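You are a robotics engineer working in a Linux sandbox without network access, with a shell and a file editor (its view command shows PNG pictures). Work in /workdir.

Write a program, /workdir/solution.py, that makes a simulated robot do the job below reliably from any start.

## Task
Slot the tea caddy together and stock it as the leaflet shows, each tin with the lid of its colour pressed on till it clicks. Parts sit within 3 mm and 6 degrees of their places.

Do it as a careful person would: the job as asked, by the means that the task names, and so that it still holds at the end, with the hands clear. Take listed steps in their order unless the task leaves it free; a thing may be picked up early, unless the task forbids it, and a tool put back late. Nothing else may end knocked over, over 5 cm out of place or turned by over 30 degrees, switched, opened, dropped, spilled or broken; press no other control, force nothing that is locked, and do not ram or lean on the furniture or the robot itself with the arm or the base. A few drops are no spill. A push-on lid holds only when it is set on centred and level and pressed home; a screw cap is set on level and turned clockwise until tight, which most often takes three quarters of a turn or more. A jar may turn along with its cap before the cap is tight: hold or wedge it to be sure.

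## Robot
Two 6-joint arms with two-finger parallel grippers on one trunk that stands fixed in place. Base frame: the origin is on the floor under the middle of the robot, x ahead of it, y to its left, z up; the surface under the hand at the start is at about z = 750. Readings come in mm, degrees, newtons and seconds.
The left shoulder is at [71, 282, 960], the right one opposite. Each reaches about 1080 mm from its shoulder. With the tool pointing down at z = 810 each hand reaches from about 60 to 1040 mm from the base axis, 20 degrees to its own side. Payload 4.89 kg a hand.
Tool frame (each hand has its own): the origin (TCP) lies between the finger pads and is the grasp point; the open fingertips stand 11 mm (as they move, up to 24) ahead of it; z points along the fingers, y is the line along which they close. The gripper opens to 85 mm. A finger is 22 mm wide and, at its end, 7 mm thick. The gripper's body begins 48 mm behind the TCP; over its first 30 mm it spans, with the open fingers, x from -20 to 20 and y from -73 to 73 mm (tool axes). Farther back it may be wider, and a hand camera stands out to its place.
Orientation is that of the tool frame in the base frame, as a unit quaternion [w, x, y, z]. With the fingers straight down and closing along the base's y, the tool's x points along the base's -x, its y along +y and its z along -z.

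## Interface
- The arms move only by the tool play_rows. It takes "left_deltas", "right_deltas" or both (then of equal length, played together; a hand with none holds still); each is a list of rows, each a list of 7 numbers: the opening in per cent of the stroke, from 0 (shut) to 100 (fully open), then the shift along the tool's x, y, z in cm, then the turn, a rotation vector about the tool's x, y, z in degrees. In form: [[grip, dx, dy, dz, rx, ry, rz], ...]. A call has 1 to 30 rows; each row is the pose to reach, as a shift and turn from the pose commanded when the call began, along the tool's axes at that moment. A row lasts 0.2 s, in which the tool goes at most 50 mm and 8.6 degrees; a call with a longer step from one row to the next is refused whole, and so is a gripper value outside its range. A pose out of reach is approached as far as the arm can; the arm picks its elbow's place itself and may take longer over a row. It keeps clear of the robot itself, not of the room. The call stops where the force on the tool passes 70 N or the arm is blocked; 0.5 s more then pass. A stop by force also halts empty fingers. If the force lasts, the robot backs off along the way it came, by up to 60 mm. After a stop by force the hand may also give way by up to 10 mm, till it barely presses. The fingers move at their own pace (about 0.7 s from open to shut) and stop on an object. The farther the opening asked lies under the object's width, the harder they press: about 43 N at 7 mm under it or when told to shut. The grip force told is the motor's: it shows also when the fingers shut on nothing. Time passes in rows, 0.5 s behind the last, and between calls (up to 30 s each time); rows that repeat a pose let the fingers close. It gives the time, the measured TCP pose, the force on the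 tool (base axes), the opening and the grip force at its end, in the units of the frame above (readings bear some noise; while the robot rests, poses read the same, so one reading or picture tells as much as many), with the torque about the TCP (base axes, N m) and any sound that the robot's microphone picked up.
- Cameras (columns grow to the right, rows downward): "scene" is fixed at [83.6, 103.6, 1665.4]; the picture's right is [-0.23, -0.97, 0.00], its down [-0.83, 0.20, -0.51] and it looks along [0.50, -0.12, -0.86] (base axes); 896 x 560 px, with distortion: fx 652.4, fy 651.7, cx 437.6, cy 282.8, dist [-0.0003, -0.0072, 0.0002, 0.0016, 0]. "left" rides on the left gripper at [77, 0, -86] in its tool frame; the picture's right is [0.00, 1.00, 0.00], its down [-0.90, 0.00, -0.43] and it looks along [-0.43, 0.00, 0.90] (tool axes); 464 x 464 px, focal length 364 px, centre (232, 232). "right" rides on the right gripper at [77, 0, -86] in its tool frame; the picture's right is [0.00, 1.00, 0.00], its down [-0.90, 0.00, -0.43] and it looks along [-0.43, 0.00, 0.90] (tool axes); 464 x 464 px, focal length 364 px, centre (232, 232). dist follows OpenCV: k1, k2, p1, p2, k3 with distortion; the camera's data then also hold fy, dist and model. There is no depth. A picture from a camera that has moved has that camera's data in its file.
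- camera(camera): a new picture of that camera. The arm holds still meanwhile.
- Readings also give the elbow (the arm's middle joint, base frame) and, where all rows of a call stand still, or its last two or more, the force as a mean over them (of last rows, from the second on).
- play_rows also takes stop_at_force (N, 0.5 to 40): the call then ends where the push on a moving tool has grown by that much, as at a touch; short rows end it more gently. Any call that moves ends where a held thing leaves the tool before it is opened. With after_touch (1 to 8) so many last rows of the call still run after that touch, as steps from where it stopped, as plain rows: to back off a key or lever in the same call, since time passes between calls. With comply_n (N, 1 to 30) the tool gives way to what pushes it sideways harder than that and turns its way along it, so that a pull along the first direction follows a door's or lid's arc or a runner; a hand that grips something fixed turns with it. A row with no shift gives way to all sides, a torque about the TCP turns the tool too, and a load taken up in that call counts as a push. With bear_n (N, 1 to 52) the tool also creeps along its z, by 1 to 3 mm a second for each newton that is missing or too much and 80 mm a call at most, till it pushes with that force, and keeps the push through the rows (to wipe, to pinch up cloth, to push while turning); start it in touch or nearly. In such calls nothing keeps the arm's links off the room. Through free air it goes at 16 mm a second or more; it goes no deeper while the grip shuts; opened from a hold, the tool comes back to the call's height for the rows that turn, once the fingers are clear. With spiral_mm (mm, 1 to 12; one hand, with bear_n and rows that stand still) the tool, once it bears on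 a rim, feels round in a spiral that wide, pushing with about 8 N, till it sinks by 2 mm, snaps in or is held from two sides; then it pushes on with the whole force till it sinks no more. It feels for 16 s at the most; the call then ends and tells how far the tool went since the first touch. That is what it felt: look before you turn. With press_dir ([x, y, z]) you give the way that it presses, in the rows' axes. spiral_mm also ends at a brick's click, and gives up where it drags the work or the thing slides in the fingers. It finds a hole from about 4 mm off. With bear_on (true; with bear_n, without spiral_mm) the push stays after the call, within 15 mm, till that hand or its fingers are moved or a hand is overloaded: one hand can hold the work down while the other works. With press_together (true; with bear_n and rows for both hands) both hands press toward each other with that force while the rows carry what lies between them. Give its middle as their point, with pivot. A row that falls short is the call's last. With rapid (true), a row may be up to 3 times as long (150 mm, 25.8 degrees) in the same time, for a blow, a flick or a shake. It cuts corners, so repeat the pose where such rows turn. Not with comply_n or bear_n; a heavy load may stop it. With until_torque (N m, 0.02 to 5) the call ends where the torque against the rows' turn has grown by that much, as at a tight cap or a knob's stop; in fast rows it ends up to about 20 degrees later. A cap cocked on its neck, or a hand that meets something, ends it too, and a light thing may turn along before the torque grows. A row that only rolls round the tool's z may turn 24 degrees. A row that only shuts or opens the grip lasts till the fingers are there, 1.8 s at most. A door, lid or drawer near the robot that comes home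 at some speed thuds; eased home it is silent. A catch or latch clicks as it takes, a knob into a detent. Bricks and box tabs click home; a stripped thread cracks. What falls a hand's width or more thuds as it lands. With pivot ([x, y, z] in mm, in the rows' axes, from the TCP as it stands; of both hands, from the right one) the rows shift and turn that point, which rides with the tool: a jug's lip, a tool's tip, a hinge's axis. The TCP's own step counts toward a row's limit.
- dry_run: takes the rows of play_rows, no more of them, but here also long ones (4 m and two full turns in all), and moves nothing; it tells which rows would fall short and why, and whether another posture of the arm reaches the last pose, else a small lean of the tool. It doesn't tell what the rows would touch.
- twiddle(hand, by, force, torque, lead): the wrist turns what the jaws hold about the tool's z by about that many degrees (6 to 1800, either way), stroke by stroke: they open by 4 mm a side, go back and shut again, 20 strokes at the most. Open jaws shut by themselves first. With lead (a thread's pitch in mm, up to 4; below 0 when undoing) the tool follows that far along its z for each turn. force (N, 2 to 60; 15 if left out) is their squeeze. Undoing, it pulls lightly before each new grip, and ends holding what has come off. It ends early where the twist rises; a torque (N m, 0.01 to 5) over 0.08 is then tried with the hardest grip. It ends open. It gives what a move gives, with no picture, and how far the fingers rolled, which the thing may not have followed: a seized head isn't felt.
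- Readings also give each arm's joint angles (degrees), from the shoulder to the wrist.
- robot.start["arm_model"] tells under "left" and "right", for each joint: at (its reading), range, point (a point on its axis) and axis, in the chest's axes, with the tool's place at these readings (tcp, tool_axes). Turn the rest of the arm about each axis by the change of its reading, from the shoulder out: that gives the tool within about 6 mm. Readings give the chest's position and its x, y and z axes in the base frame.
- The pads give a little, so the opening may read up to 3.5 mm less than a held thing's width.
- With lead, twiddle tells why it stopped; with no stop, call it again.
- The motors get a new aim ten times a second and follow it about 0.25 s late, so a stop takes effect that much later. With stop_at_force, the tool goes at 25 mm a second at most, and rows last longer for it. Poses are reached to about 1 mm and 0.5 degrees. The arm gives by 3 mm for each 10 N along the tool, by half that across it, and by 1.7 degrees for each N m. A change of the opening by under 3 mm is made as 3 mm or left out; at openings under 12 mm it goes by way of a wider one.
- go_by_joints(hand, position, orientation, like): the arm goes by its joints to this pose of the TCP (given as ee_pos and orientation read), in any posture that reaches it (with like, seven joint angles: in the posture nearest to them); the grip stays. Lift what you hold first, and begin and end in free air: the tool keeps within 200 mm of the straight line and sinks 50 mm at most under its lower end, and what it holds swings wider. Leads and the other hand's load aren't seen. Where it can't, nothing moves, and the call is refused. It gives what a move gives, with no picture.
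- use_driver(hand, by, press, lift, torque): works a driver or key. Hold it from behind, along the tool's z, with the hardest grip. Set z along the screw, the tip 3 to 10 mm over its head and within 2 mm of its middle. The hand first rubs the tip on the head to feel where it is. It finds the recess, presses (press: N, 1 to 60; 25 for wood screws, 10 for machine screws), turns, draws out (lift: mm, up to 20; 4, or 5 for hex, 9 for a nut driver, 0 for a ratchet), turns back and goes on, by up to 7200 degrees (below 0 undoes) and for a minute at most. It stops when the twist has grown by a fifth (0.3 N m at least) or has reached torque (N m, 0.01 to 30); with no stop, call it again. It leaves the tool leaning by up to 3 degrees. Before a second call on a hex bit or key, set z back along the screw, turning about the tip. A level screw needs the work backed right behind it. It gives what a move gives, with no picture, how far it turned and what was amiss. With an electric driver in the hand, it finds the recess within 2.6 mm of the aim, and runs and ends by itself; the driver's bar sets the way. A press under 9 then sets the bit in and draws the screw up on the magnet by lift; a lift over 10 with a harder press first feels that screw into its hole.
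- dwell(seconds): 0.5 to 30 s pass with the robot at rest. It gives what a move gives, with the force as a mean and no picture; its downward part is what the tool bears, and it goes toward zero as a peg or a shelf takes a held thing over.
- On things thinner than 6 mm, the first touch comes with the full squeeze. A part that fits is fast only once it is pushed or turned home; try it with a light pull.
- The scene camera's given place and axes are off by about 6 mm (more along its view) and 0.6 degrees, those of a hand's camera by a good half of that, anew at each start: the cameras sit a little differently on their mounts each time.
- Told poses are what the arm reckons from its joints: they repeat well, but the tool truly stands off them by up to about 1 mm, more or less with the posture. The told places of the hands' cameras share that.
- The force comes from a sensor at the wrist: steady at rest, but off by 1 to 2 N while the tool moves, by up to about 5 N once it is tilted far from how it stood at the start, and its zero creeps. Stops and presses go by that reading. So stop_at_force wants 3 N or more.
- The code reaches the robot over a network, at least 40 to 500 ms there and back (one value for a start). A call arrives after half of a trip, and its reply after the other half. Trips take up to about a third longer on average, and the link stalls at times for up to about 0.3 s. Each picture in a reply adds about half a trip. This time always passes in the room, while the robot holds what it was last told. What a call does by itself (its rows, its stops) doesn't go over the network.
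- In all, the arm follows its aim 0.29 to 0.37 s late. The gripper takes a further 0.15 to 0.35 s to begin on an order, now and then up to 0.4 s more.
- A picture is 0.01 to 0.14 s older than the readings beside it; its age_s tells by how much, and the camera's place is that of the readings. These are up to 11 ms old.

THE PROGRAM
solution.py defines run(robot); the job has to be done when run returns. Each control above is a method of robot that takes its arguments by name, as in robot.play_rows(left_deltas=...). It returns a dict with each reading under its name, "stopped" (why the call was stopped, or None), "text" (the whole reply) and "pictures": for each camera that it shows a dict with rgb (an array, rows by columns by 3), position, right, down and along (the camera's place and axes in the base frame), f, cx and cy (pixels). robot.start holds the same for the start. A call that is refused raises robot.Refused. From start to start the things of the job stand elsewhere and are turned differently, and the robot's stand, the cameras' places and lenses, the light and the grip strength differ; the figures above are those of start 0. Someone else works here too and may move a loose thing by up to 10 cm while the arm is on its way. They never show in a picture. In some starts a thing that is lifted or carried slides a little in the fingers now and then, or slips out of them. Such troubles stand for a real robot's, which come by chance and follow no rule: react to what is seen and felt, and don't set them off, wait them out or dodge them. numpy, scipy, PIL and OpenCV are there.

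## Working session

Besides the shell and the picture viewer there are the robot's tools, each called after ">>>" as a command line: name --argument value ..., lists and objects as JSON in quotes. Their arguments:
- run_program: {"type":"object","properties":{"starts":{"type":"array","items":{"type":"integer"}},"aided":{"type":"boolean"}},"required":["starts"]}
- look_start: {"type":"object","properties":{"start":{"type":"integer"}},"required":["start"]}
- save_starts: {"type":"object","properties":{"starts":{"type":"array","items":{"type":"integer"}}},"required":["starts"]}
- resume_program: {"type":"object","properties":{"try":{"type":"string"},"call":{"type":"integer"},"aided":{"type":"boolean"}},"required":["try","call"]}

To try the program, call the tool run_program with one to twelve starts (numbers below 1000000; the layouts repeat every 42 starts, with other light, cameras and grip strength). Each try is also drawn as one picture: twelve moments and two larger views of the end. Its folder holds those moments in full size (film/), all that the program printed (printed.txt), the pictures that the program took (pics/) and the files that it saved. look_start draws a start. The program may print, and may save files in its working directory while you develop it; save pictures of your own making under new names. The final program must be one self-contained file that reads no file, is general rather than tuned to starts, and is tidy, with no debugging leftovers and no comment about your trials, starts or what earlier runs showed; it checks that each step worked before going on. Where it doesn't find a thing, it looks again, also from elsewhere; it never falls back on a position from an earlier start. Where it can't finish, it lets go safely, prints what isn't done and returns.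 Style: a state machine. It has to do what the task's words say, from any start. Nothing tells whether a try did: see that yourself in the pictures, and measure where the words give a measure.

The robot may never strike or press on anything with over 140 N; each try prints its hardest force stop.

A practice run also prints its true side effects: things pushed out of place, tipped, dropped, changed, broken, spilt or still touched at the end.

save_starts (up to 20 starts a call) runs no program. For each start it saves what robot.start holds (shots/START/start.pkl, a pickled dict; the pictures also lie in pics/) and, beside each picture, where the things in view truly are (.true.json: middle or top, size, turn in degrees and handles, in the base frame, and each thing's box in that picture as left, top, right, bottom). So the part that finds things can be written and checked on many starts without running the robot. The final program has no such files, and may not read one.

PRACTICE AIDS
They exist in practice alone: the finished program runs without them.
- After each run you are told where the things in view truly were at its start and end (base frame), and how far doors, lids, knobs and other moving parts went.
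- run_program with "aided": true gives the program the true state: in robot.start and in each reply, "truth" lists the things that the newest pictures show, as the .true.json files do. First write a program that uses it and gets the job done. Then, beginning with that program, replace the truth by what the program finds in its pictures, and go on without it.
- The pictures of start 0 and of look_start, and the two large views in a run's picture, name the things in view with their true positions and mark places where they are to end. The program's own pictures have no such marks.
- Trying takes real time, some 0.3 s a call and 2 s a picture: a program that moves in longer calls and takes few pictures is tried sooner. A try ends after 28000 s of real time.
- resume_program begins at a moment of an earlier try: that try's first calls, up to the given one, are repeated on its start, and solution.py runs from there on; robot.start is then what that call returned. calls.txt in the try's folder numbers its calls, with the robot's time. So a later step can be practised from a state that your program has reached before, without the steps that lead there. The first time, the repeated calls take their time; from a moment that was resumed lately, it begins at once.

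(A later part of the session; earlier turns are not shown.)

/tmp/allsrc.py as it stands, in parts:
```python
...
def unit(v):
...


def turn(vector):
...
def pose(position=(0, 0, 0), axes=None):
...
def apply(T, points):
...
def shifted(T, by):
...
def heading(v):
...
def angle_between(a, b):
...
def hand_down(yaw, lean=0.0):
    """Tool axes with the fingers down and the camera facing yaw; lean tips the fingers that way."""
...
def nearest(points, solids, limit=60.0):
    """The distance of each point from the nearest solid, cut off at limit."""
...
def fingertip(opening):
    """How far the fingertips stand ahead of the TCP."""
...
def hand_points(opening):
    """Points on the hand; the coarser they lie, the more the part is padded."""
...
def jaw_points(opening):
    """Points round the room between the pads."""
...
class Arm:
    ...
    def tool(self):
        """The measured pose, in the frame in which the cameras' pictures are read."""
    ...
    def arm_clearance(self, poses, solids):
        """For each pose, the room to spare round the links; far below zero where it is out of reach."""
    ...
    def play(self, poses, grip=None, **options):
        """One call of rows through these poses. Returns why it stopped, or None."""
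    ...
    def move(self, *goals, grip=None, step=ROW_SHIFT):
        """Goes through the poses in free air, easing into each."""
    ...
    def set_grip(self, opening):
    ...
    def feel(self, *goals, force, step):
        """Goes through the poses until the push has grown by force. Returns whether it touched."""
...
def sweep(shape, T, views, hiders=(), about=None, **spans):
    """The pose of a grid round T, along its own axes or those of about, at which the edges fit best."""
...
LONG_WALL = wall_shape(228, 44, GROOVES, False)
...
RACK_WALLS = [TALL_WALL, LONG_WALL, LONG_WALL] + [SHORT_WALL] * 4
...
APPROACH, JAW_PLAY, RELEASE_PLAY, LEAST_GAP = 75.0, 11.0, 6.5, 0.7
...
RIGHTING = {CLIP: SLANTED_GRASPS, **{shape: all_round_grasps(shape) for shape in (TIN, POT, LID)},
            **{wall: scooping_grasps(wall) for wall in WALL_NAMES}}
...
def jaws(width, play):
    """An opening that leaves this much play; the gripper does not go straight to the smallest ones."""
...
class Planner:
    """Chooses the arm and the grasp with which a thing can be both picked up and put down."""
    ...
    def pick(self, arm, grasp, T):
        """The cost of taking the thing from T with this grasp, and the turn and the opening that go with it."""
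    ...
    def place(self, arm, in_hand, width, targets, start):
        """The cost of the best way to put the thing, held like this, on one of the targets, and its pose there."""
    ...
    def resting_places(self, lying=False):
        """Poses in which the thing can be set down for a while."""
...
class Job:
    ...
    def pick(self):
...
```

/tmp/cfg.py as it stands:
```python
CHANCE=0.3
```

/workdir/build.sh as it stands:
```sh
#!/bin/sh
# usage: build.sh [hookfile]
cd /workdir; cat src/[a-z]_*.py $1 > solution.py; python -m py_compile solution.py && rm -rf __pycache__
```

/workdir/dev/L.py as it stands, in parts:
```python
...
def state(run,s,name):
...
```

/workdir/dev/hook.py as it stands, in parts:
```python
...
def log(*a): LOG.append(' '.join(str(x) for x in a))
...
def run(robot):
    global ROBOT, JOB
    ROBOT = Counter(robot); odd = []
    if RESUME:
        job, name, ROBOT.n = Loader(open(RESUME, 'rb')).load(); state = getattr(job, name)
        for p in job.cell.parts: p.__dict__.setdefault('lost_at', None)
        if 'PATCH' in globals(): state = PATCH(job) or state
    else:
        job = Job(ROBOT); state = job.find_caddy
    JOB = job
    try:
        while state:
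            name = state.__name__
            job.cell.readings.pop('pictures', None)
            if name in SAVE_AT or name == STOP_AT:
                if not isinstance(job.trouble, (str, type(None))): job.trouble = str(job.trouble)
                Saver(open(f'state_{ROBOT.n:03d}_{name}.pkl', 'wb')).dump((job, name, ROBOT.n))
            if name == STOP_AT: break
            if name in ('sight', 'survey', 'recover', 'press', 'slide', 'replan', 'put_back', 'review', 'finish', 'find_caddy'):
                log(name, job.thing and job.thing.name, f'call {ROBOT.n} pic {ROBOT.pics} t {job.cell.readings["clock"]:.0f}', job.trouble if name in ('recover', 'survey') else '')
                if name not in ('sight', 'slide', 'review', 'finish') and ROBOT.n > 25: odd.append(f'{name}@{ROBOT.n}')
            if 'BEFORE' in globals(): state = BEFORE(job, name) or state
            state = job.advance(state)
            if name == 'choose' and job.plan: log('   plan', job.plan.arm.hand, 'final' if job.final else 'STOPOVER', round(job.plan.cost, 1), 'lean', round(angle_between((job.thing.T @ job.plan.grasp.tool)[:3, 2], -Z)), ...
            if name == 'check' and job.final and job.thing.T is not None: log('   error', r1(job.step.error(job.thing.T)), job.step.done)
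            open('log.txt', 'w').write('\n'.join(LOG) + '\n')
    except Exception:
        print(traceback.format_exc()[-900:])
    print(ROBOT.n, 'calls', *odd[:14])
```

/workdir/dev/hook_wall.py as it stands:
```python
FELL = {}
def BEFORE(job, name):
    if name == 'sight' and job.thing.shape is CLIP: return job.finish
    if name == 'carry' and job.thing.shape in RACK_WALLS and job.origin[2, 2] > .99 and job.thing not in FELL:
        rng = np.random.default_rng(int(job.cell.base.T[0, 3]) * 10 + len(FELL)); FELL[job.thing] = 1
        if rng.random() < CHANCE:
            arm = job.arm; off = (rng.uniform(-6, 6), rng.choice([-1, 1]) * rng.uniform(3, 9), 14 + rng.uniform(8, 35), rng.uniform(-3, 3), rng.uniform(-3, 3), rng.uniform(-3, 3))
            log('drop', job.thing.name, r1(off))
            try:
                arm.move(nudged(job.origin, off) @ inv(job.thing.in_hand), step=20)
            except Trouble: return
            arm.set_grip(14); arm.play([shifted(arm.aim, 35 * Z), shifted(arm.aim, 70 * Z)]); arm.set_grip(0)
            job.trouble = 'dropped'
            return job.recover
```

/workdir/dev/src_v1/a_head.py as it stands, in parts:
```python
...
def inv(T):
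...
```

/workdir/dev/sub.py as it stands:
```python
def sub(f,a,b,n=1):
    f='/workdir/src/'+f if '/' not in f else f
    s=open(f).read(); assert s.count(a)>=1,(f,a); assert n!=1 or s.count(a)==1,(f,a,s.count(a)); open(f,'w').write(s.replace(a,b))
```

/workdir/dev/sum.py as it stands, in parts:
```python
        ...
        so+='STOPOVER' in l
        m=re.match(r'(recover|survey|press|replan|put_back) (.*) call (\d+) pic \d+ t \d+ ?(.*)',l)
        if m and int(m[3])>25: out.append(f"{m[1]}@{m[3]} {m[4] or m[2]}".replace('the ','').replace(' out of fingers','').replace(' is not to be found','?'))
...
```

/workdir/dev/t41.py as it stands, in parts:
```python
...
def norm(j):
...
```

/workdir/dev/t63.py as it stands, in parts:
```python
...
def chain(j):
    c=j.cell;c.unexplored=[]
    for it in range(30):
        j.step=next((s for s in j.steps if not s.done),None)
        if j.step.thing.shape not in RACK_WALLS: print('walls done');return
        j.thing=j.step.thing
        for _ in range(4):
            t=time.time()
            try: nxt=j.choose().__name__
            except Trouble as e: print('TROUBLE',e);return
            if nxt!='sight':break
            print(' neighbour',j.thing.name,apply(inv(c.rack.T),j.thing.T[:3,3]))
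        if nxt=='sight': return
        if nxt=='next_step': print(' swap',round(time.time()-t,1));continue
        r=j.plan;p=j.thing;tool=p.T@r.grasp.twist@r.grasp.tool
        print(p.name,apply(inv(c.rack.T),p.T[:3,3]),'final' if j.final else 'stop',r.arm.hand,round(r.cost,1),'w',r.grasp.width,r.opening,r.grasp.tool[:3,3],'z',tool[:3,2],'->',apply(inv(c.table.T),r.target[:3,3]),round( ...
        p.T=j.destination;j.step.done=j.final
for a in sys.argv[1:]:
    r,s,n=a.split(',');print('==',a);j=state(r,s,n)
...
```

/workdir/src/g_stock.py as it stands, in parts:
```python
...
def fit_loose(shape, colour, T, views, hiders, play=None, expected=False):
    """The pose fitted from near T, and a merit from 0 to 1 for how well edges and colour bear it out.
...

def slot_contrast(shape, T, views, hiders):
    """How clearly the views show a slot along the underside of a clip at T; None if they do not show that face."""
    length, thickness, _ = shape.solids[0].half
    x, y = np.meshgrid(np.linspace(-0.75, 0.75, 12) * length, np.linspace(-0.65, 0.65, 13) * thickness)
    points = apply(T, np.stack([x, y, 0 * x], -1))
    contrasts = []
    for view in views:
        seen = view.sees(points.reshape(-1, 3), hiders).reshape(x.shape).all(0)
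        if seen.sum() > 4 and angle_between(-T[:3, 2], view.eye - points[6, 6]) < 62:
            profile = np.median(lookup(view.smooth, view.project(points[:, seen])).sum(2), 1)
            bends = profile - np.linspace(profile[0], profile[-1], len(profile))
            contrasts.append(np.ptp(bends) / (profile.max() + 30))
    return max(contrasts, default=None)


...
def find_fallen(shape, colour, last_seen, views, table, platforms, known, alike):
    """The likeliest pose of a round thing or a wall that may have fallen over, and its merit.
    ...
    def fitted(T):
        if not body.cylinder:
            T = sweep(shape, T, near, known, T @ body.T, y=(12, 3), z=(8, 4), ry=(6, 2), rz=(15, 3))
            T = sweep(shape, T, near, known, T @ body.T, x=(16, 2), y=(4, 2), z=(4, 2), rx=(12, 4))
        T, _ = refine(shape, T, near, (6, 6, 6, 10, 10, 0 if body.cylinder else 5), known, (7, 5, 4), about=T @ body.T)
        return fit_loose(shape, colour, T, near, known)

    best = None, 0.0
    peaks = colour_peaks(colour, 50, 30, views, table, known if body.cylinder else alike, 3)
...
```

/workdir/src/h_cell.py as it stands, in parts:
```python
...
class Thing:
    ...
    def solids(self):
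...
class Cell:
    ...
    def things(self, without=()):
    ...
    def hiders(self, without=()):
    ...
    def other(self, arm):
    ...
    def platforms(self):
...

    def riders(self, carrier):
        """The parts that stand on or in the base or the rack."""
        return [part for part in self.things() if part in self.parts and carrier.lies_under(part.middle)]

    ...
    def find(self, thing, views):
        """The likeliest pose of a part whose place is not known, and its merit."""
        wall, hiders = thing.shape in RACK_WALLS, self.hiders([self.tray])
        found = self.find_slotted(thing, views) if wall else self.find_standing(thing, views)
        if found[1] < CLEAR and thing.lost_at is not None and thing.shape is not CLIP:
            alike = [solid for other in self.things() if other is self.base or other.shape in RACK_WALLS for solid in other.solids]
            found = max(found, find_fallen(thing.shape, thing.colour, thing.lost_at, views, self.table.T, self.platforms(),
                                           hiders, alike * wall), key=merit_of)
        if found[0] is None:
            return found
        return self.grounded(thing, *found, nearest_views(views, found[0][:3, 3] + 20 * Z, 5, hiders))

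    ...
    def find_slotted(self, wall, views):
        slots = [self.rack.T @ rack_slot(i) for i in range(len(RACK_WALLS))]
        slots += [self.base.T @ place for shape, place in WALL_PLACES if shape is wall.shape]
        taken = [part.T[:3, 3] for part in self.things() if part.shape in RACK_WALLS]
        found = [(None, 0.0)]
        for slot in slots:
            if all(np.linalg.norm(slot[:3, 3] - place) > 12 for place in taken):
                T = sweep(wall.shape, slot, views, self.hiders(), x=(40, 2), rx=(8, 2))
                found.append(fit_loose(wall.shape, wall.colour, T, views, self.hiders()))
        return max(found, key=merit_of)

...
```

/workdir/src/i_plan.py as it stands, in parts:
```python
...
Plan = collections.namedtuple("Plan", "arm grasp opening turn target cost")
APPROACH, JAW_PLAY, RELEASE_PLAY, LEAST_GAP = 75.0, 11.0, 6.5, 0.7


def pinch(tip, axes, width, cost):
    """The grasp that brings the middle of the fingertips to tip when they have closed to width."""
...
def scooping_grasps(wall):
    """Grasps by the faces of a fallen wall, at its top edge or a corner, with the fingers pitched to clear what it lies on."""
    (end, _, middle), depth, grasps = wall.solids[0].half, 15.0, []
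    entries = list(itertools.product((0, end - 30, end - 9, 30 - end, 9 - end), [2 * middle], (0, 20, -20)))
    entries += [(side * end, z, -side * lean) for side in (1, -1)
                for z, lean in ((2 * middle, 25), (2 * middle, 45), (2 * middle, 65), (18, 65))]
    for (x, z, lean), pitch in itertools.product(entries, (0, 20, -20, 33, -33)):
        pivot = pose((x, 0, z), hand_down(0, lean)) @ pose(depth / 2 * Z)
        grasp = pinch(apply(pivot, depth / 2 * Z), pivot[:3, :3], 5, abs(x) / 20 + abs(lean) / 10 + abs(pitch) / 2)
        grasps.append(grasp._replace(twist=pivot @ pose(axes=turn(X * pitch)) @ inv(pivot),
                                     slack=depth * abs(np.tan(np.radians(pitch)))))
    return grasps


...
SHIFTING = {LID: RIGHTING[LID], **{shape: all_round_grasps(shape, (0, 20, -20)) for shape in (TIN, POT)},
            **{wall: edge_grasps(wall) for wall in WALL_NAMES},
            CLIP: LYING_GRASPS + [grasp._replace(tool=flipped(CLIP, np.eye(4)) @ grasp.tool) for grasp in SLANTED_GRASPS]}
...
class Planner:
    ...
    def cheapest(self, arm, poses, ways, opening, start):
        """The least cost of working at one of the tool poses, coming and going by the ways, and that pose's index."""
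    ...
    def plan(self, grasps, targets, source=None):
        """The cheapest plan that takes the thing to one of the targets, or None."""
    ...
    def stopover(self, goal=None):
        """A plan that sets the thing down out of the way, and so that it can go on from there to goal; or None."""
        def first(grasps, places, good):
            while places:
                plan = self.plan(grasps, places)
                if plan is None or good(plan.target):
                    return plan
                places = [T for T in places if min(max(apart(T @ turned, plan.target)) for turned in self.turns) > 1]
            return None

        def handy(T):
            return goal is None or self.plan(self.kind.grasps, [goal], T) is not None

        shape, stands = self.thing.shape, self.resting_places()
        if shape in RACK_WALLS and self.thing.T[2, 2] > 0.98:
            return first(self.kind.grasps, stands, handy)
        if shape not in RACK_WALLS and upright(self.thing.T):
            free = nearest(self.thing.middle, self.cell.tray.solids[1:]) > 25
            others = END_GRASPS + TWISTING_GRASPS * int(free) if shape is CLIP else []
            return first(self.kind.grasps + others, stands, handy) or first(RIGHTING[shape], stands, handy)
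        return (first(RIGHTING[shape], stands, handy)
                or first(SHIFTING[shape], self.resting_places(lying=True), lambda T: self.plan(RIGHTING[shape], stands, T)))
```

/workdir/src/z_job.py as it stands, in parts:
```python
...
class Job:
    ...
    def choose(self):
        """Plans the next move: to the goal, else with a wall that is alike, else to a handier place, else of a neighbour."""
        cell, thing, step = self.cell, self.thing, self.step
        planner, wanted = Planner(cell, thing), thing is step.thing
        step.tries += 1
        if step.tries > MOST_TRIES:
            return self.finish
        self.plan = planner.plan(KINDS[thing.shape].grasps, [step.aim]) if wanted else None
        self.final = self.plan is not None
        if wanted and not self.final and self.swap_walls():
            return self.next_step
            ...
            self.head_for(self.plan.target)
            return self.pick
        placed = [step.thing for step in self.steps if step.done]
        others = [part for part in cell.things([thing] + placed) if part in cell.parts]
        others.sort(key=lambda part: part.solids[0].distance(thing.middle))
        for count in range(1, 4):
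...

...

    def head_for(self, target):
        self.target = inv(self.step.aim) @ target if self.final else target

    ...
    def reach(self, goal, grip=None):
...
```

View /workdir/dev/o.png

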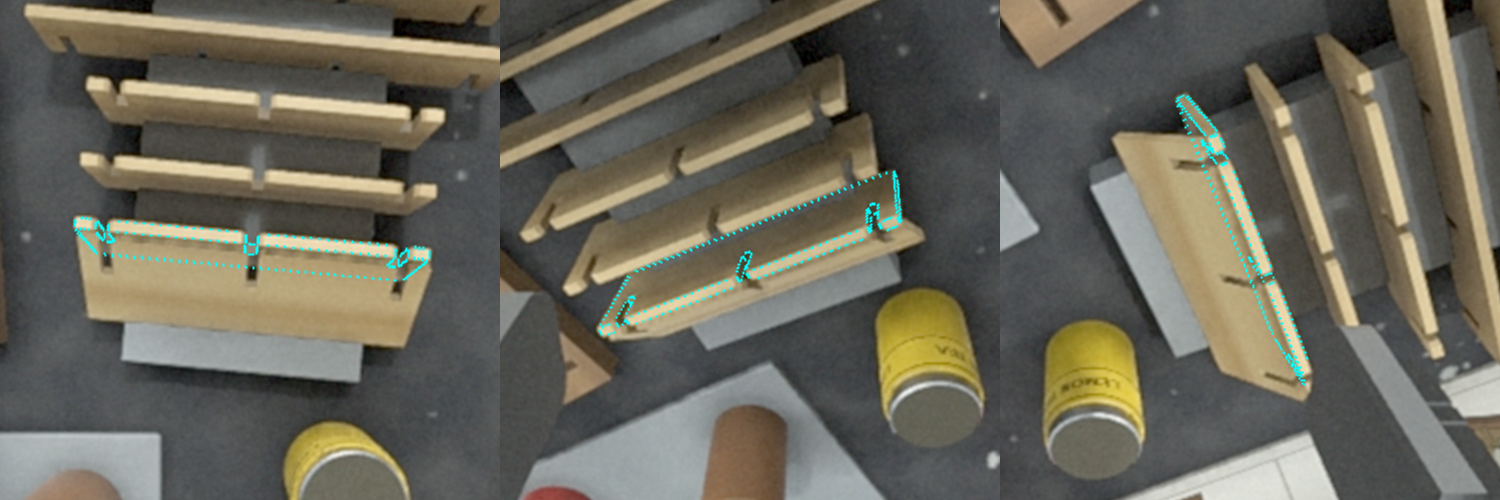

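```bash
cd /workdir/dev; python - <<'E'
from sub import sub
sub('i_plan.py','''    (end, _, middle), depth, grasps = wall.solids[0].half, 15.0, []
    entries = list(itertools.product((0, end - 30, end - 9, 30 - end, 9 - end), [2 * middle], (0, 20, -20)))
    entries += [(side * end, z, -side * lean) for side in (1, -1)
                for z, lean in ((2 * middle, 25), (2 * middle, 45), (2 * middle, 65), (18, 65))]
    for (x, z, lean), pitch in itertools.product(entries, (0, 20, -20, 33, -33)):
        pivot = pose((x, 0, z), hand_down(0, lean)) @ pose(depth / 2 * Z)
        grasp = pinch(apply(pivot, depth / 2 * Z), pivot[:3, :3], 5, abs(x) / 20 + abs(lean) / 10 + abs(pitch) / 2)
''','''    (end, _, middle), grasps = wall.solids[0].half, []
    entries = [(x, 2 * middle, lean, 15) for x in (0, end - 30, end - 9, 30 - end, 9 - end) for lean in (0, 20, -20)]
    corners = [(2 * middle, lean, 15) for lean in (25, 45, 65)] + [(z, 65, 9) for z in (22, 15)]
    entries += [(side * end, z, -side * lean, depth) for side in (1, -1) for z, lean, depth in corners]
    for (x, z, lean, depth), pitch in itertools.product(entries, (0, 20, -20, 33, -33)):
        pivot = pose((x, 0, z), hand_down(0, lean)) @ pose(depth / 2 * Z)
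        grasp = pinch(apply(pivot, depth / 2 * Z), pivot[:3, :3], 5, abs(x) / 20 + abs(lean) / 10 + abs(pitch) / 2 + 15 - depth)
''')
sub('i_plan.py','''"""Grasps by the faces of a fallen wall, at its top edge or a corner, with the fingers pitched to clear what it lies on."""''',
'''"""Grasps by the faces of a fallen wall, at its top edge or an end, with the fingers pitched to clear what it lies on."""''')
sub('g_stock.py','''def slot_contrast(''','''def fit_apart(shape, colour, T, views, known, alike):
    """Like fit_loose, but with no merit if the fit settles on one of the solids that look alike."""
    T, merit = fit_loose(shape, colour, T, views, known)
    return T, merit * (nearest(apply(T, shape.solids[0].T[:3, 3]), alike) > 1.5)


def slot_contrast(''')
sub('g_stock.py','''        return fit_loose(shape, colour, T, near, known)

    best = None''','''        return fit_apart(shape, colour, T, near, known, alike)

    best = None''')
sub('h_cell.py','''            alike = [solid for other in self.things() if other is self.base or other.shape in RACK_WALLS for solid in other.solids]
            found = max(found, find_fallen(thing.shape, thing.colour, thing.lost_at, views, self.table.T, self.platforms(),
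                                           hiders, alike * wall), key=merit_of)''','''            found = max(found, find_fallen(thing.shape, thing.colour, thing.lost_at, views, self.table.T, self.platforms(),
                                           hiders, self.woodwork() * wall), key=merit_of)''')
sub('h_cell.py','''        taken = [part.T[:3, 3] for part in self.things() if part.shape in RACK_WALLS]
        found = [(None, 0.0)]
        for slot in slots:
            if all(np.linalg.norm(slot[:3, 3] - place) > 12 for place in taken):
                T = sweep(wall.shape, slot, views, self.hiders(), x=(40, 2), rx=(8, 2))
                found.append(fit_loose(wall.shape, wall.colour, T, views, self.hiders()))
''','''        found = [(None, 0.0)]
        for slot in slots:
            if nearest(slot[:3, 3] + 20 * Z, self.woodwork()) > 8:
                T = sweep(wall.shape, slot, views, self.hiders(), x=(40, 2), rx=(8, 2))
                found.append(fit_apart(wall.shape, wall.colour, T, views, self.hiders(), self.woodwork()))
''')
sub('h_cell.py','''    def riders(self, carrier):''','''    def woodwork(self):
        return [solid for thing in self.things() if thing is self.base or thing.shape in RACK_WALLS for solid in thing.solids]

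    def riders(self, carrier):''')
E
cat > t66.py <<'E'
from L import *
exec(open('t63.py').read().split('for a in sys')[0])
for a in sys.argv[1:]:
    r,s,n=a.split(',');print('==',a);j=state(r,s,sorted(glob.glob(f'/workdir/runs/{int(r):03d}_start{s}/state_*find_stock*'))[int(n)]);c=j.cell
    p=next(p for p in c.parts if p.T is None);t=time.time();T,m=c.find(p,j.views);p.T=T
    print(p.name,round(m,2),apply(inv(c.rack.T),p.middle),round(heading(T[:3,0])),angle_between(T[:3,2],Z),round(time.time()-t,1))
    for st in j.steps: st.tries=0
    chain(j)
E
timeout 500 python -u t66.py 28,31,1 27,20,1
```

```text
== 28,31,1
short wall 0.57 [83.6   1.23 41.62] -140 47.45343699895633 48.3
 swap 2.0
short wall [34. -0.  8.] final left 4.5 w 5 16.0 [-0.   0.  54.6] z [-0.  0. -1.] -> [ 92.16 147.62   9.96] 0 0.0
 swap 1.8
short wall [-0.  0.  8.] final left 4.2 w 5 16.0 [-0.   0.  54.6] z [-0.  0. -1.] -> [159.99 152.36  10.02] 0 0.0
 neighbour short wall [68.  0.  8.]
 neighbour short wall [103.5    1.33  23.36]
 neighbour short wall [68.  0.  8.]
 neighbour short wall [103.5    1.33  23.36]
== 27,20,1
short wall 0.85 [86.05  7.98 39.16] -90 42.70038804328706 14.7
 swap 2.0
short wall [34.  0.  8.] final left 15.2 w 5 16.0 [-39.14   0.    56.15] z [ 0.    0.62 -0.79] -> [ 72.89 163.23  10.37] 0 0.6
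 swap 2.1
short wall [ 0. -0.  8.] final left 8.9 w 5 16.0 [-11.55   0.    56.88] z [ 0.    0.47 -0.88] -> [140.82 160.14  10.26] 0 0.2
 neighbour short wall [68. -0.  8.]
 neighbour short wall [104.36   8.01  19.31]
 neighbour short wall [68. -0.  8.]
 neighbour short wall [104.36   8.01  19.31]
```

```bash
cd /workdir/dev; cat > t64.py <<'E'
from L import *
j=state(27,20,'079_choose');c=j.cell;p=j.step.thing
for q in c.parts[3:5]: q.T=None
pl=Planner(c,p);res=[]
for g in RIGHTING[p.shape]:
    if g.tool[2,3]>40: continue
    for tn in pl.turns:
        T=p.T@tn@g.twist@g.tool;op=jaws(g.width+g.slack,RELEASE_PLAY);pts=np.vstack([hand_points(round(op)),jaw_points(op)])
        d=[(nearest(apply(T,pts),t.solids),t.name) for t in c.things([p])];d.sort(key=lambda x:x[0].min())
        res.append((d[0][0].min(),d[0][1],pts[d[0][0].argmin()].round(),d[1][0].min().round(1),d[1][1],g.tool[:3,3].round(),round(op),T[2,2].round(2),[a.arm_clearance(T,pl.room)[0].round() for a in c.arms]))
res.sort(key=lambda r:-r[0])
for r in res[:12]: print(*r)
for g in RIGHTING[p.shape]:
    if g.tool[2,3]<40:
        k=pl.pick(c.left,g,p.T)
        if k[0]<np.inf: print(g.tool[:3,3],k[0],pl.place(c.left,inv(g.tool),5,pl.resting_places(),c.left.aim)[0],len(pl.resting_places()))
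E
timeout 300 python -u t64.py
```

```text
3.5797009558691806 base [-15. -53. -40.] 3.8 short wall [94.  0. 22.] 15 -0.52 [np.float64(35.0), np.float64(-8.0)]
3.4403834518125835 rack [-11.  16.  25.] 3.6 short wall [94.  0. 22.] 17 -0.63 [np.float64(49.0), np.float64(16.0)]
3.4403834518125374 rack [ 11. -16.  25.] 3.6 short wall [-94.   0.  22.] 17 -0.63 [np.float64(49.0), np.float64(16.0)]
0.3428388794520707 table [102.  21. -76.] 3.6 base [-94.   0.  22.] 15 -0.52 [np.float64(35.0), np.float64(-8.0)]
-0.8777925464856855 short wall [  8. -20.  15.] 7.6 base [94.  0. 29.] 15 -0.52 [np.float64(33.0), np.float64(-3.0)]
-0.8777925464856855 short wall [-8. 20. 15.] 5.5 table [-94.   0.  29.] 15 -0.52 [np.float64(33.0), np.float64(-3.0)]
-1.1308284679673035 short wall [  8. -22.  20.] 7.3 rack [94.  0. 29.] 17 -0.63 [np.float64(50.0), np.float64(18.0)]
-1.1308284679673035 short wall [-8. 22. 20.] 7.3 rack [-94.   0.  29.] 17 -0.63 [np.float64(50.0), np.float64(18.0)]
-1.8449000596383176 leaflet [ -5.  63. -57.] 3.6 short wall [94.  0. 29.] 17 -0.63 [np.float64(-53.0), np.float64(-1000.0)]
-1.8449000596383751 leaflet [  5. -63. -57.] 3.6 short wall [-94.   0.  29.] 17 -0.63 [np.float64(-53.0), np.float64(-1000.0)]
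-1.9605579688787758 leaflet [ -24.   20. -101.] 6.4 short wall [94.  0. 22.] 17 -0.63 [np.float64(-55.0), np.float64(-1000.0)]
-1.9605579688788788 leaflet [  24.  -20. -101.] 6.4 short wall [-94.   0.  22.] 17 -0.63 [np.float64(-55.0), np.float64(-1000.0)]
[94.13  0.   21.59] 14.667016924767076 inf 3
[94.13  0.   21.59] 13.668632555753224 inf 3
[-94.13   0.    21.59] 14.184064227453737 inf 3
```

```bash
cd /workdir/dev; python - <<'E'
from sub import sub
sub('i_plan.py','''        shape, stands = self.thing.shape, self.resting_places()
''','''        def rightable(T):
            return self.plan(RIGHTING[shape], stands, T) is not None

        shape, stands = self.thing.shape, self.resting_places()
''')
sub('i_plan.py','''        return (first(RIGHTING[shape], stands, handy)
                or first(SHIFTING[shape], self.resting_places(lying=True), lambda T: self.plan(RIGHTING[shape], stands, T)))''',
'''        drawn_out = [self.thing.T @ pose(way * X) for way in (32, -32) if shape in RACK_WALLS]
        return (first(RIGHTING[shape], stands, handy) or first(SHIFTING[shape], self.resting_places(lying=True), rightable)
                or first(RIGHTING[shape], drawn_out, rightable))''')
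E
timeout 550 python -u t66.py 28,31,1 27,20,1
```

```text
== 28,31,1
short wall 0.57 [83.6   1.23 41.62] -140 47.45343699895633 55.0
 swap 1.9
short wall [34. -0.  8.] final left 4.5 w 5 16.0 [-0.   0.  54.6] z [-0.  0. -1.] -> [ 92.16 147.62   9.96] 0 0.0
 swap 1.7
short wall [-0.  0.  8.] final left 4.2 w 5 16.0 [-0.   0.  54.6] z [-0.  0. -1.] -> [159.99 152.36  10.02] 0 0.0
 neighbour short wall [68.  0.  8.]
 neighbour short wall [103.5    1.33  23.36]
 neighbour short wall [68.  0.  8.]
 neighbour short wall [103.5    1.33  23.36]
== 27,20,1
short wall 0.85 [86.05  7.98 39.16] -90 42.70038804328706 12.6
 swap 1.8
short wall [34.  0.  8.] final left 15.2 w 5 16.0 [-39.14   0.    56.15] z [ 0.    0.62 -0.79] -> [ 72.89 163.23  10.37] 0 0.5
 swap 1.4
short wall [ 0. -0.  8.] final left 8.9 w 5 16.0 [-11.55   0.    56.88] z [ 0.    0.47 -0.88] -> [140.82 160.14  10.26] 0 0.1
 neighbour short wall [68. -0.  8.]
 neighbour short wall [104.36   8.01  19.31]
 neighbour short wall [68. -0.  8.]
 neighbour short wall [104.36   8.01  19.31]
```

```bash
cd /workdir/dev; cat > t67.py <<'E'
from L import *
for r,s,T0 in ((27,20,None),(28,31,1)):
    if T0 is None:
        j=state(27,20,'079_choose');c=j.cell;p=j.step.thing
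    else:
        j=state(r,s,sorted(glob.glob(f'/workdir/runs/{int(r):03d}_start{s}/state_*find_stock*'))[1]);c=j.cell;p=j.step.thing;c.unexplored=[]
        p.T=c.rack.T@pose((102.5,1.3,20.5),turn(Z*90)@turn(X*-44))
    for q,st in zip(c.parts[3:5],j.steps): q.T=st.goal
    pl=Planner(c,p);stands=pl.resting_places()
    for d in (32,-32,45,-45):
        T=p.T@pose(d*X);a=pl.plan(RIGHTING[p.shape],[T]);b=pl.plan(RIGHTING[p.shape],stands,T)
        print(d,a and (round(a.cost),a.grasp.tool[:3,3]),b and (round(b.cost),b.grasp.tool[:3,3]))
    print([(g.tool[:3,3].round().tolist(),a.hand) for g in RIGHTING[p.shape] for a in c.arms if pl.pick(a,g,p.T)[0]<np.inf])
E
timeout 500 python -u t67.py
```

```text
32 None (26, array([71. ,  0. , 63.6]))
-32 None (20, array([71. ,  0. , 63.6]))
45 None (24, array([-67.72,   0.  ,  63.02]))
-45 None (19, array([50. ,  0. , 63.6]))
[([94.0, 0.0, 22.0], 'left'), ([94.0, 0.0, 22.0], 'left'), ([94.0, 0.0, 22.0], 'right'), ([-94.0, 0.0, 22.0], 'left'), ([-94.0, 0.0, 22.0], 'right')]
32 None (20, array([71. ,  0. , 63.6]))
-32 None (20, array([-71. ,   0. ,  63.6]))
45 None (20, array([50. ,  0. , 63.6]))
-45 None (20, array([-71. ,   0. ,  63.6]))
[([94.0, 0.0, 22.0], 'left'), ([94.0, 0.0, 22.0], 'right'), ([-94.0, 0.0, 22.0], 'left'), ([-94.0, 0.0, 22.0], 'right')]
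```

```bash
cd /workdir/dev; python - <<'E'
from sub import sub
sub('i_plan.py','''        drawn_out = [self.thing.T @ pose(way * X) for way in (32, -32) if shape in RACK_WALLS]
        return (first(RIGHTING[shape], stands, handy) or first(SHIFTING[shape], self.resting_places(lying=True), rightable)
                or first(RIGHTING[shape], drawn_out, rightable))''','''        return first(RIGHTING[shape], stands, handy) or first(SHIFTING[shape], self.resting_places(lying=True), rightable)

    def shove(self):
        """An arm, where its shut fingertips start, and the way in which they push a leaning wall along its length; or None."""
        (end, _, middle), T, options = self.thing.shape.solids[0].half, self.thing.T, []
        for side, arm in itertools.product((1, -1), self.cell.arms):
            way = -side * unit(T[:3, 0] * (1, 1, 0))
            foot = min((apply(T, (side * end, 0, z)) for z in (8, 2 * middle - 8)), key=lambda point: point[2])
            starts = np.array([pose(foot - RUN_UP * way + fingertip(0) * Z, hand_down(heading(way) + yaw)) for yaw in (90, -90)])
            cost, i = self.cheapest(arm, starts, [np.tile(by, (2, 1)) for by in ((RUN_UP + SHOVE) * way, APPROACH * Z)], 0, arm.aim)
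            if arm.calibrated and cost < np.inf and nearest(self.thing.middle + (end + SHOVE) * way, self.room) > 20:
                options.append((cost, arm, starts[i], way))
        return min(options, key=lambda option: option[0])[1:] if options else None''')
sub('i_plan.py','''APPROACH, JAW_PLAY, RELEASE_PLAY, LEAST_GAP = 75.0, 11.0, 6.5, 0.7
''','''APPROACH, JAW_PLAY, RELEASE_PLAY, LEAST_GAP = 75.0, 11.0, 6.5, 0.7
RUN_UP, SHOVE = 22.0, 34.0
''')
sub('i_plan.py','''    (end, _, middle), grasps = wall.solids[0].half, []
    entries = [(x, 2 * middle, lean, 15) for x in (0, end - 30, end - 9, 30 - end, 9 - end) for lean in (0, 20, -20)]
    corners = [(2 * middle, lean, 15) for lean in (25, 45, 65)] + [(z, 65, 9) for z in (22, 15)]
    entries += [(side * end, z, -side * lean, depth) for side in (1, -1) for z, lean, depth in corners]
    for (x, z, lean, depth), pitch in itertools.product(entries, (0, 20, -20, 33, -33)):
        pivot = pose((x, 0, z), hand_down(0, lean)) @ pose(depth / 2 * Z)
        grasp = pinch(apply(pivot, depth / 2 * Z), pivot[:3, :3], 5, abs(x) / 20 + abs(lean) / 10 + abs(pitch) / 2 + 15 - depth)
''','''    (end, _, middle), depth, grasps = wall.solids[0].half, 15.0, []
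    entries = list(itertools.product((0, end - 30, end - 9, 30 - end, 9 - end), (0, 20, -20)))
    entries += [(side * end, -side * lean) for side in (1, -1) for lean in (25, 45, 65)]
    for (x, lean), pitch in itertools.product(entries, (0, 20, -20, 33, -33)):
        pivot = pose((x, 0, 2 * middle), hand_down(0, lean)) @ pose(depth / 2 * Z)
        grasp = pinch(apply(pivot, depth / 2 * Z), pivot[:3, :3], 5, abs(x) / 20 + abs(lean) / 10 + abs(pitch) / 2)
''')
sub('i_plan.py','at its top edge or an end,','at its top edge or a corner,')
sub('z_job.py','''            return self.pick
        placed =''','''            return self.pick
        if thing.shape in RACK_WALLS and 0.3 < abs(thing.T[2, 2]) < 0.95 and planner.shove():
            return self.shove
        placed =''')
sub('z_job.py','''    def head_for(self, target):''','''    def shove(self):
        """Frees an end of a wall that leans on another one."""
        self.arm, start, way = Planner(self.cell, self.thing).shove()
        arm, goal = self.arm, shifted(start, (RUN_UP + SHOVE) * way)
        self.reach(shifted(start, APPROACH * Z), 0)
        if not arm.feel(start, goal, force=10, step=4.5):
            self.thing.T = shifted(self.thing.T, SHOVE * way)
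        arm.move(shifted(arm.aim, APPROACH * Z - 5 * way), step=20)
        return self.sight

    def head_for(self, target):''')
s=open('t63.py').read()
s=s.replace("        if nxt=='next_step'","        if nxt=='shove':\n            a,st,w=Planner(c,j.thing).shove();print(' shove',a.hand,apply(inv(c.rack.T),st[:3,3]));j.thing.T=shifted(j.thing.T,SHOVE*w);continue\n        if nxt=='next_step'")
open('t63.py','w').write(s)
E
timeout 550 python -u t66.py 28,31,1 27,20,1
```

```text
== 28,31,1
short wall 0.57 [83.6   1.23 41.62] -140 47.45343699895633 38.2
 swap 2.2
short wall [34. -0.  8.] final left 4.5 w 5 16.0 [-0.   0.  54.6] z [-0.  0. -1.] -> [ 92.16 147.62   9.96] 0 0.0
 swap 2.6
short wall [-0.  0.  8.] final left 4.2 w 5 16.0 [-0.   0.  54.6] z [-0.  0. -1.] -> [159.99 152.36  10.02] 0 0.0
 shove right [  97.66 -100.7    52.8 ]
short wall [103.48  35.33  23.36] stop left 22.0 w 5 16.0 [71.   0.  63.6] z [ 0.48 -0.56 -0.68] -> [199.72 388.04   8.  ] 0 2.7
short wall [-0.  0.  8.] final left 4.2 w 5 16.0 [-0.   0.  54.6] z [-0.  0. -1.] -> [227.83 157.1   10.09] 0 0.0
short wall [68.  0.  8.] final left 4.2 w 5 16.0 [-0.   0.  54.6] z [-0.  0. -1.] -> [295.66 161.85  10.16] 0 0.0
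long wall [-34.   0.   8.] final left 6.9 w 5 16.0 [-0.   0.  44.6] z [-0.  0. -1.] -> [198.64  86.9   20.07] 0 0.0
 neighbour tall wall [-102.   -0.    8.]
tall wall [-102.   -0.    8.] stop left 4.2 w 5 16.0 [ -0.    0.  102.6] z [-0.  0. -1.] -> [233.58 385.     8.  ] 0 0.0
long wall [-68.  -0.   8.] final left 4.9 w 5 16.0 [-0.   0.  44.6] z [-0.  0. -1.] -> [193.9  154.73  20.06] 0 0.0
tall wall [34. -0.  8.] final left 4.7 w 5 16.0 [ -0.    0.  102.6] z [-0.  0. -1.] -> [189.16 222.57  20.05] 0 0.0
walls done
== 27,20,1
short wall 0.85 [86.05  7.98 39.16] -90 42.70038804328706 13.5
 swap 2.6
short wall [34.  0.  8.] final left 15.2 w 5 16.0 [-39.14   0.    56.15] z [ 0.    0.62 -0.79] -> [ 72.89 163.23  10.37] 0 0.8
 swap 2.4
short wall [ 0. -0.  8.] final left 8.9 w 5 16.0 [-11.55   0.    56.88] z [ 0.    0.47 -0.88] -> [140.82 160.14  10.26] 0 0.2
 shove left [ 98.8  110.    49.67]
short wall [104.41 -25.99  19.31] stop left 24.0 w 5 21.459553513993036 [-71.    0.   63.6] z [ 0.39  0.   -0.92] -> [199.25 389.33   8.  ] 0 2.9
short wall [ 0. -0.  8.] final left 4.2 w 5 16.0 [-0.   0.  54.6] z [-0. -0. -1.] -> [208.75 157.05  10.16] 0 0.0
short wall [68. -0.  8.] final left 4.2 w 5 16.0 [-0.   0.  54.6] z [-0. -0. -1.] -> [276.68 153.96  10.06] 0 0.0
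long wall [-34.  -0.   8.] final left 7.0 w 5 16.0 [-0.   0.  44.6] z [-0. -0. -1.] -> [171.71  90.66  20.24] 0 0.0
 neighbour tall wall [-102.    0.    8.]
tall wall [-102.    0.    8.] stop left 4.2 w 5 16.0 [ -0.    0.  102.6] z [-0. -0. -1.] -> [233.25 389.28   8.  ] 0 0.0
long wall [-68.   0.   8.] final left 4.9 w 5 16.0 [-0.   0.  44.6] z [-0. -0. -1.] -> [174.8  158.59  20.21] 0 0.0
tall wall [34.  0.  8.] final left 4.8 w 5 16.0 [ -0.    0.  102.6] z [-0. -0. -1.] -> [177.89 226.52  20.18] 0 0.0
walls done
```

```bash
cd /workdir; echo "CHANCE=0.4" > /tmp/cfg.py; python - <<'E'
s=open('dev/hook_wall.py').read()
s=s.replace("if rng.random() < CHANCE:","if rng.random() < CHANCE and sum(FELL.values()) - len(FELL) < 1:\n            FELL[job.thing] = 2")
open('dev/hook_wall.py','w').write(s)
s=open('dev/hook.py').read()
s=s.replace("'press', 'slide', 'replan'","'press', 'slide', 'shove', 'replan'")
open('dev/hook.py','w').write(s)
E
sed -i 's/recover|survey|press|/recover|survey|shove|press|/' dev/sum.py; ./build.sh "dev/hook.py dev/hook_wall.py /tmp/cfg.py"
```

```text
(no output)
```

>>> run_program --starts '[20,31]'

```text
start 20: the program ran to its end; ended at 528 s after 225 calls; force stops 0; side effects: none; picture: runs/029_start20/film.png
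truly, at the start (base frame, mm): caddy base middle [346.0, 359.0, 760.0], turned -3.0 degrees; short wall middle [370.0, 590.0, 785.0], turned 90.0 degrees; short wall middle [404.0, 590.0, 785.0], turned 90.0 degrees; short wall middle [438.0, 590.0, 785.0], turned 90.0 degrees; short wall middle [472.0, 590.0, 785.0], turned 90.0 degrees; long wall middle [336.0, 590.0, 780.0], turned 90.0 degrees; long wall middle [302.0, 590.0, 780.0], turned 90.0 degrees; tall wall middle [268.0, 590.0, 810.0], turned 90.0 degrees; green tea tin middle [660.0, 415.0, 793.0], turned 0.0 degrees; red tea tin middle [786.0, 353.0, 793.0], turned -65.0 degrees; yellow tea tin middle [582.0, 322.0, 793.0], turned -135.0 degrees; white pot middle [629.0, 635.0, 794.0], turned -174.0 degrees; white name clip middle [827.0, 230.0, 760.0], turned 155.0 degrees; brown pot middle [666.0, 556.0, 797.0], turned 94.0 degrees; brown name clip middle [489.0, 229.0, 760.0], turned 43.0 degrees; blue pot middle [583.0, 524.0, 800.0], turned -123.0 degrees
truly, at the end (base frame, mm): caddy base middle [346.0, 359.0, 760.0], turned -2.0 degrees; short wall middle [448.0, 355.0, 787.0], turned 88.0 degrees; short wall middle [380.0, 358.0, 787.0], turned 88.0 degrees; short wall middle [312.0, 360.0, 787.0], turned 88.0 degrees; short wall middle [244.0, 363.0, 787.0], turned 88.0 degrees; long wall middle [343.0, 291.0, 792.0], turned -2.0 degrees; long wall middle [346.0, 359.0, 792.0], turned 178.0 degrees; tall wall middle [349.0, 427.0, 822.0], turned 178.0 degrees; green tea tin middle [660.0, 415.0, 793.0], turned 0.0 degrees; red tea tin middle [786.0, 353.0, 793.0], turned -65.0 degrees; yellow tea tin middle [582.0, 322.0, 793.0], turned -135.0 degrees; white pot middle [629.0, 635.0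, 794.0], turned -174.0 degrees; white name clip middle [827.0, 230.0, 760.0], turned 155.0 degrees; brown pot middle [666.0, 556.0, 797.0], turned 94.0 degrees; brown name clip middle [489.0, 229.0, 760.0], turned 43.0 degrees; blue pot middle [583.0, 524.0, 800.0], turned -123.0 degrees
Not done: white name clip, brown name clip, blue name clip, green tin, red tin, yellow tin, green lid, red lid, yellow lid, white pot, brown pot, blue pot (the short wall slipped out of the fingers).
225 calls recover@134

start 31: the program ran to its end; ended at 492 s after 228 calls; force stops 0; side effects: none; picture: runs/029_start31/film.png
truly, at the start (base frame, mm): caddy base middle [439.0, 135.0, 760.0], turned -41.0 degrees; short wall middle [608.0, 296.0, 785.0], turned 40.0 degrees; short wall middle [629.0, 269.0, 785.0], turned 40.0 degrees; short wall middle [651.0, 243.0, 785.0], turned 40.0 degrees; short wall middle [673.0, 217.0, 785.0], turned 40.0 degrees; long wall middle [586.0, 322.0, 780.0], turned 40.0 degrees; long wall middle [564.0, 348.0, 780.0], turned 40.0 degrees; tall wall middle [542.0, 374.0, 810.0], turned 40.0 degrees; green tea tin middle [689.0, -32.0, 793.0], turned -45.0 degrees; red tea tin middle [888.0, 136.0, 787.0], turned 63.0 degrees; yellow tea tin middle [762.0, 195.0, 787.0], turned -46.0 degrees; white pot middle [750.0, -100.0, 800.0], turned 143.0 degrees; white name clip middle [693.0, -233.0, 764.0], turned -65.0 degrees; brown pot middle [682.0, 84.0, 800.0], turned -79.0 degrees; brown name clip middle [649.0, -256.0, 760.0], turned -47.0 degrees; blue pot middle [803.0, -47.0, 800.0], turned -158.0 degrees
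truly, at the end (base frame, mm): caddy base middle [439.0, 135.0, 760.0], turned -41.0 degrees; short wall middle [517.0, 68.0, 787.0], turned 49.0 degrees; short wall middle [465.0, 113.0, 787.0], turned 49.0 degrees; short wall middle [414.0, 157.0, 787.0], turned 49.0 degrees; short wall middle [362.0, 202.0, 787.0], turned 49.0 degrees; long wall middle [395.0, 83.0, 792.0], turned -41.0 degrees; long wall middle [440.0, 135.0, 792.0], turned -41.0 degrees; tall wall middle [484.0, 186.0, 822.0], turned -41.0 degrees; green tea tin middle [689.0, -32.0, 793.0], turned -45.0 degrees; red tea tin middle [888.0, 136.0, 787.0], turned 63.0 degrees; yellow tea tin middle [762.0, 195.0, 787.0], turned -46.0 degrees; white pot middle [750.0, -100.0, 800.0], turned 143.0 degrees; white name clip middle [693.0, -233.0, 764.0], turned -65.0 degrees; brown pot middle [682.0, 84.0, 800.0], turned -79.0 degrees; brown name clip middle [649.0, -256.0, 760.0], turned -47.0 degrees; blue pot middle [803.0, -47.0, 800.0], turned -158.0 degrees
Not done: white name clip, brown name clip, blue name clip, green tin, red tin, yellow tin, green lid, red lid, yellow lid, white pot, brown pot, blue pot (the short wall is not to be found).
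228 calls survey@67
```

```bash
cd /workdir; python dev/sum.py 29; grep -h "drop" runs/029*/log.txt; grep -v "fit_level\|   fit \|error\|fit_held" runs/029_start20/log.txt | sed -n 28,44p | cut -c1-150
```

```text
029_start20 worst 0 stopovers 1: recover@134 short wall slipped
029_start31 worst 0 stopovers 1: survey@67 short wall?; [0.88 , 1]
drop short wall [0.9, -4.1, 43.9, 0.6, 1.7, 1.4]
drop short wall [0.7, -3.0, 48.6, 2.6, 0.8, -2.4]
   feel 6 True -0.4 [-0.2, 0.4, 0.2]
   feel 18 True -0.5 [0.5, 0.6, 0.4]
sight short wall call 108 pic 34 t 254 
   plan left final 4.6 lean 0 open 16.0
   feel 6 True 0.0 [-0.2, -0.5, 0.8]
   feel 18 True -0.2 [-0.1, -1.1, 1.5]
sight short wall call 127 pic 38 t 299 
   plan left final 4.6 lean 0 open 16.0
   STOP 134 stopped in row 5 (left hand): the held thing left the tool; the commanded pose is now the measured one []
recover short wall call 134 pic 40 t 316 the short wall slipped out of the fingers
sight short wall call 135 pic 40 t 317 
   plan left final 4.6 lean 0 open 16.0
   feel 6 True 0.2 [-0.3, -0.4, 1.6]
   feel 18 True 0.2 [0.3, -0.3, 1.9]
sight long wall call 154 pic 44 t 358 
   plan left final 7.7 lean 0 open 16.0
   feel 6 True -0.3 [0.2, -0.1, 0.4]
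```

```bash
cd /workdir; cat > dev/hook_lean.py <<'E'

FELL = {}
def BEFORE(job, name):
    if name == 'sight' and job.thing.shape is LONG_WALL: return job.finish
    if name == 'carry' and not FELL:
        FELL[1] = 1; arm = job.arm; R = job.cell.rack.T; k = int(job.cell.base.T[0, 3]) % 3
        foot = apply(inv(R), job.origin[:3, 3]); P = R @ pose(foot)
        T = P @ pose((3 + k, 0, 14 + k / 2), turn(Y * -17)) @ inv(P) @ job.origin
        arm.move(T @ inv(job.thing.in_hand), step=20)
        arm.set_grip(20); arm.play([arm.aim @ pose(-35 * Z), arm.aim @ pose(-70 * Z)]); arm.set_grip(0)
        job.trouble = 'dropped'; log('drop', k)
        return job.recover
E
./build.sh "dev/hook.py dev/hook_lean.py"
```

```text
(no output)
```

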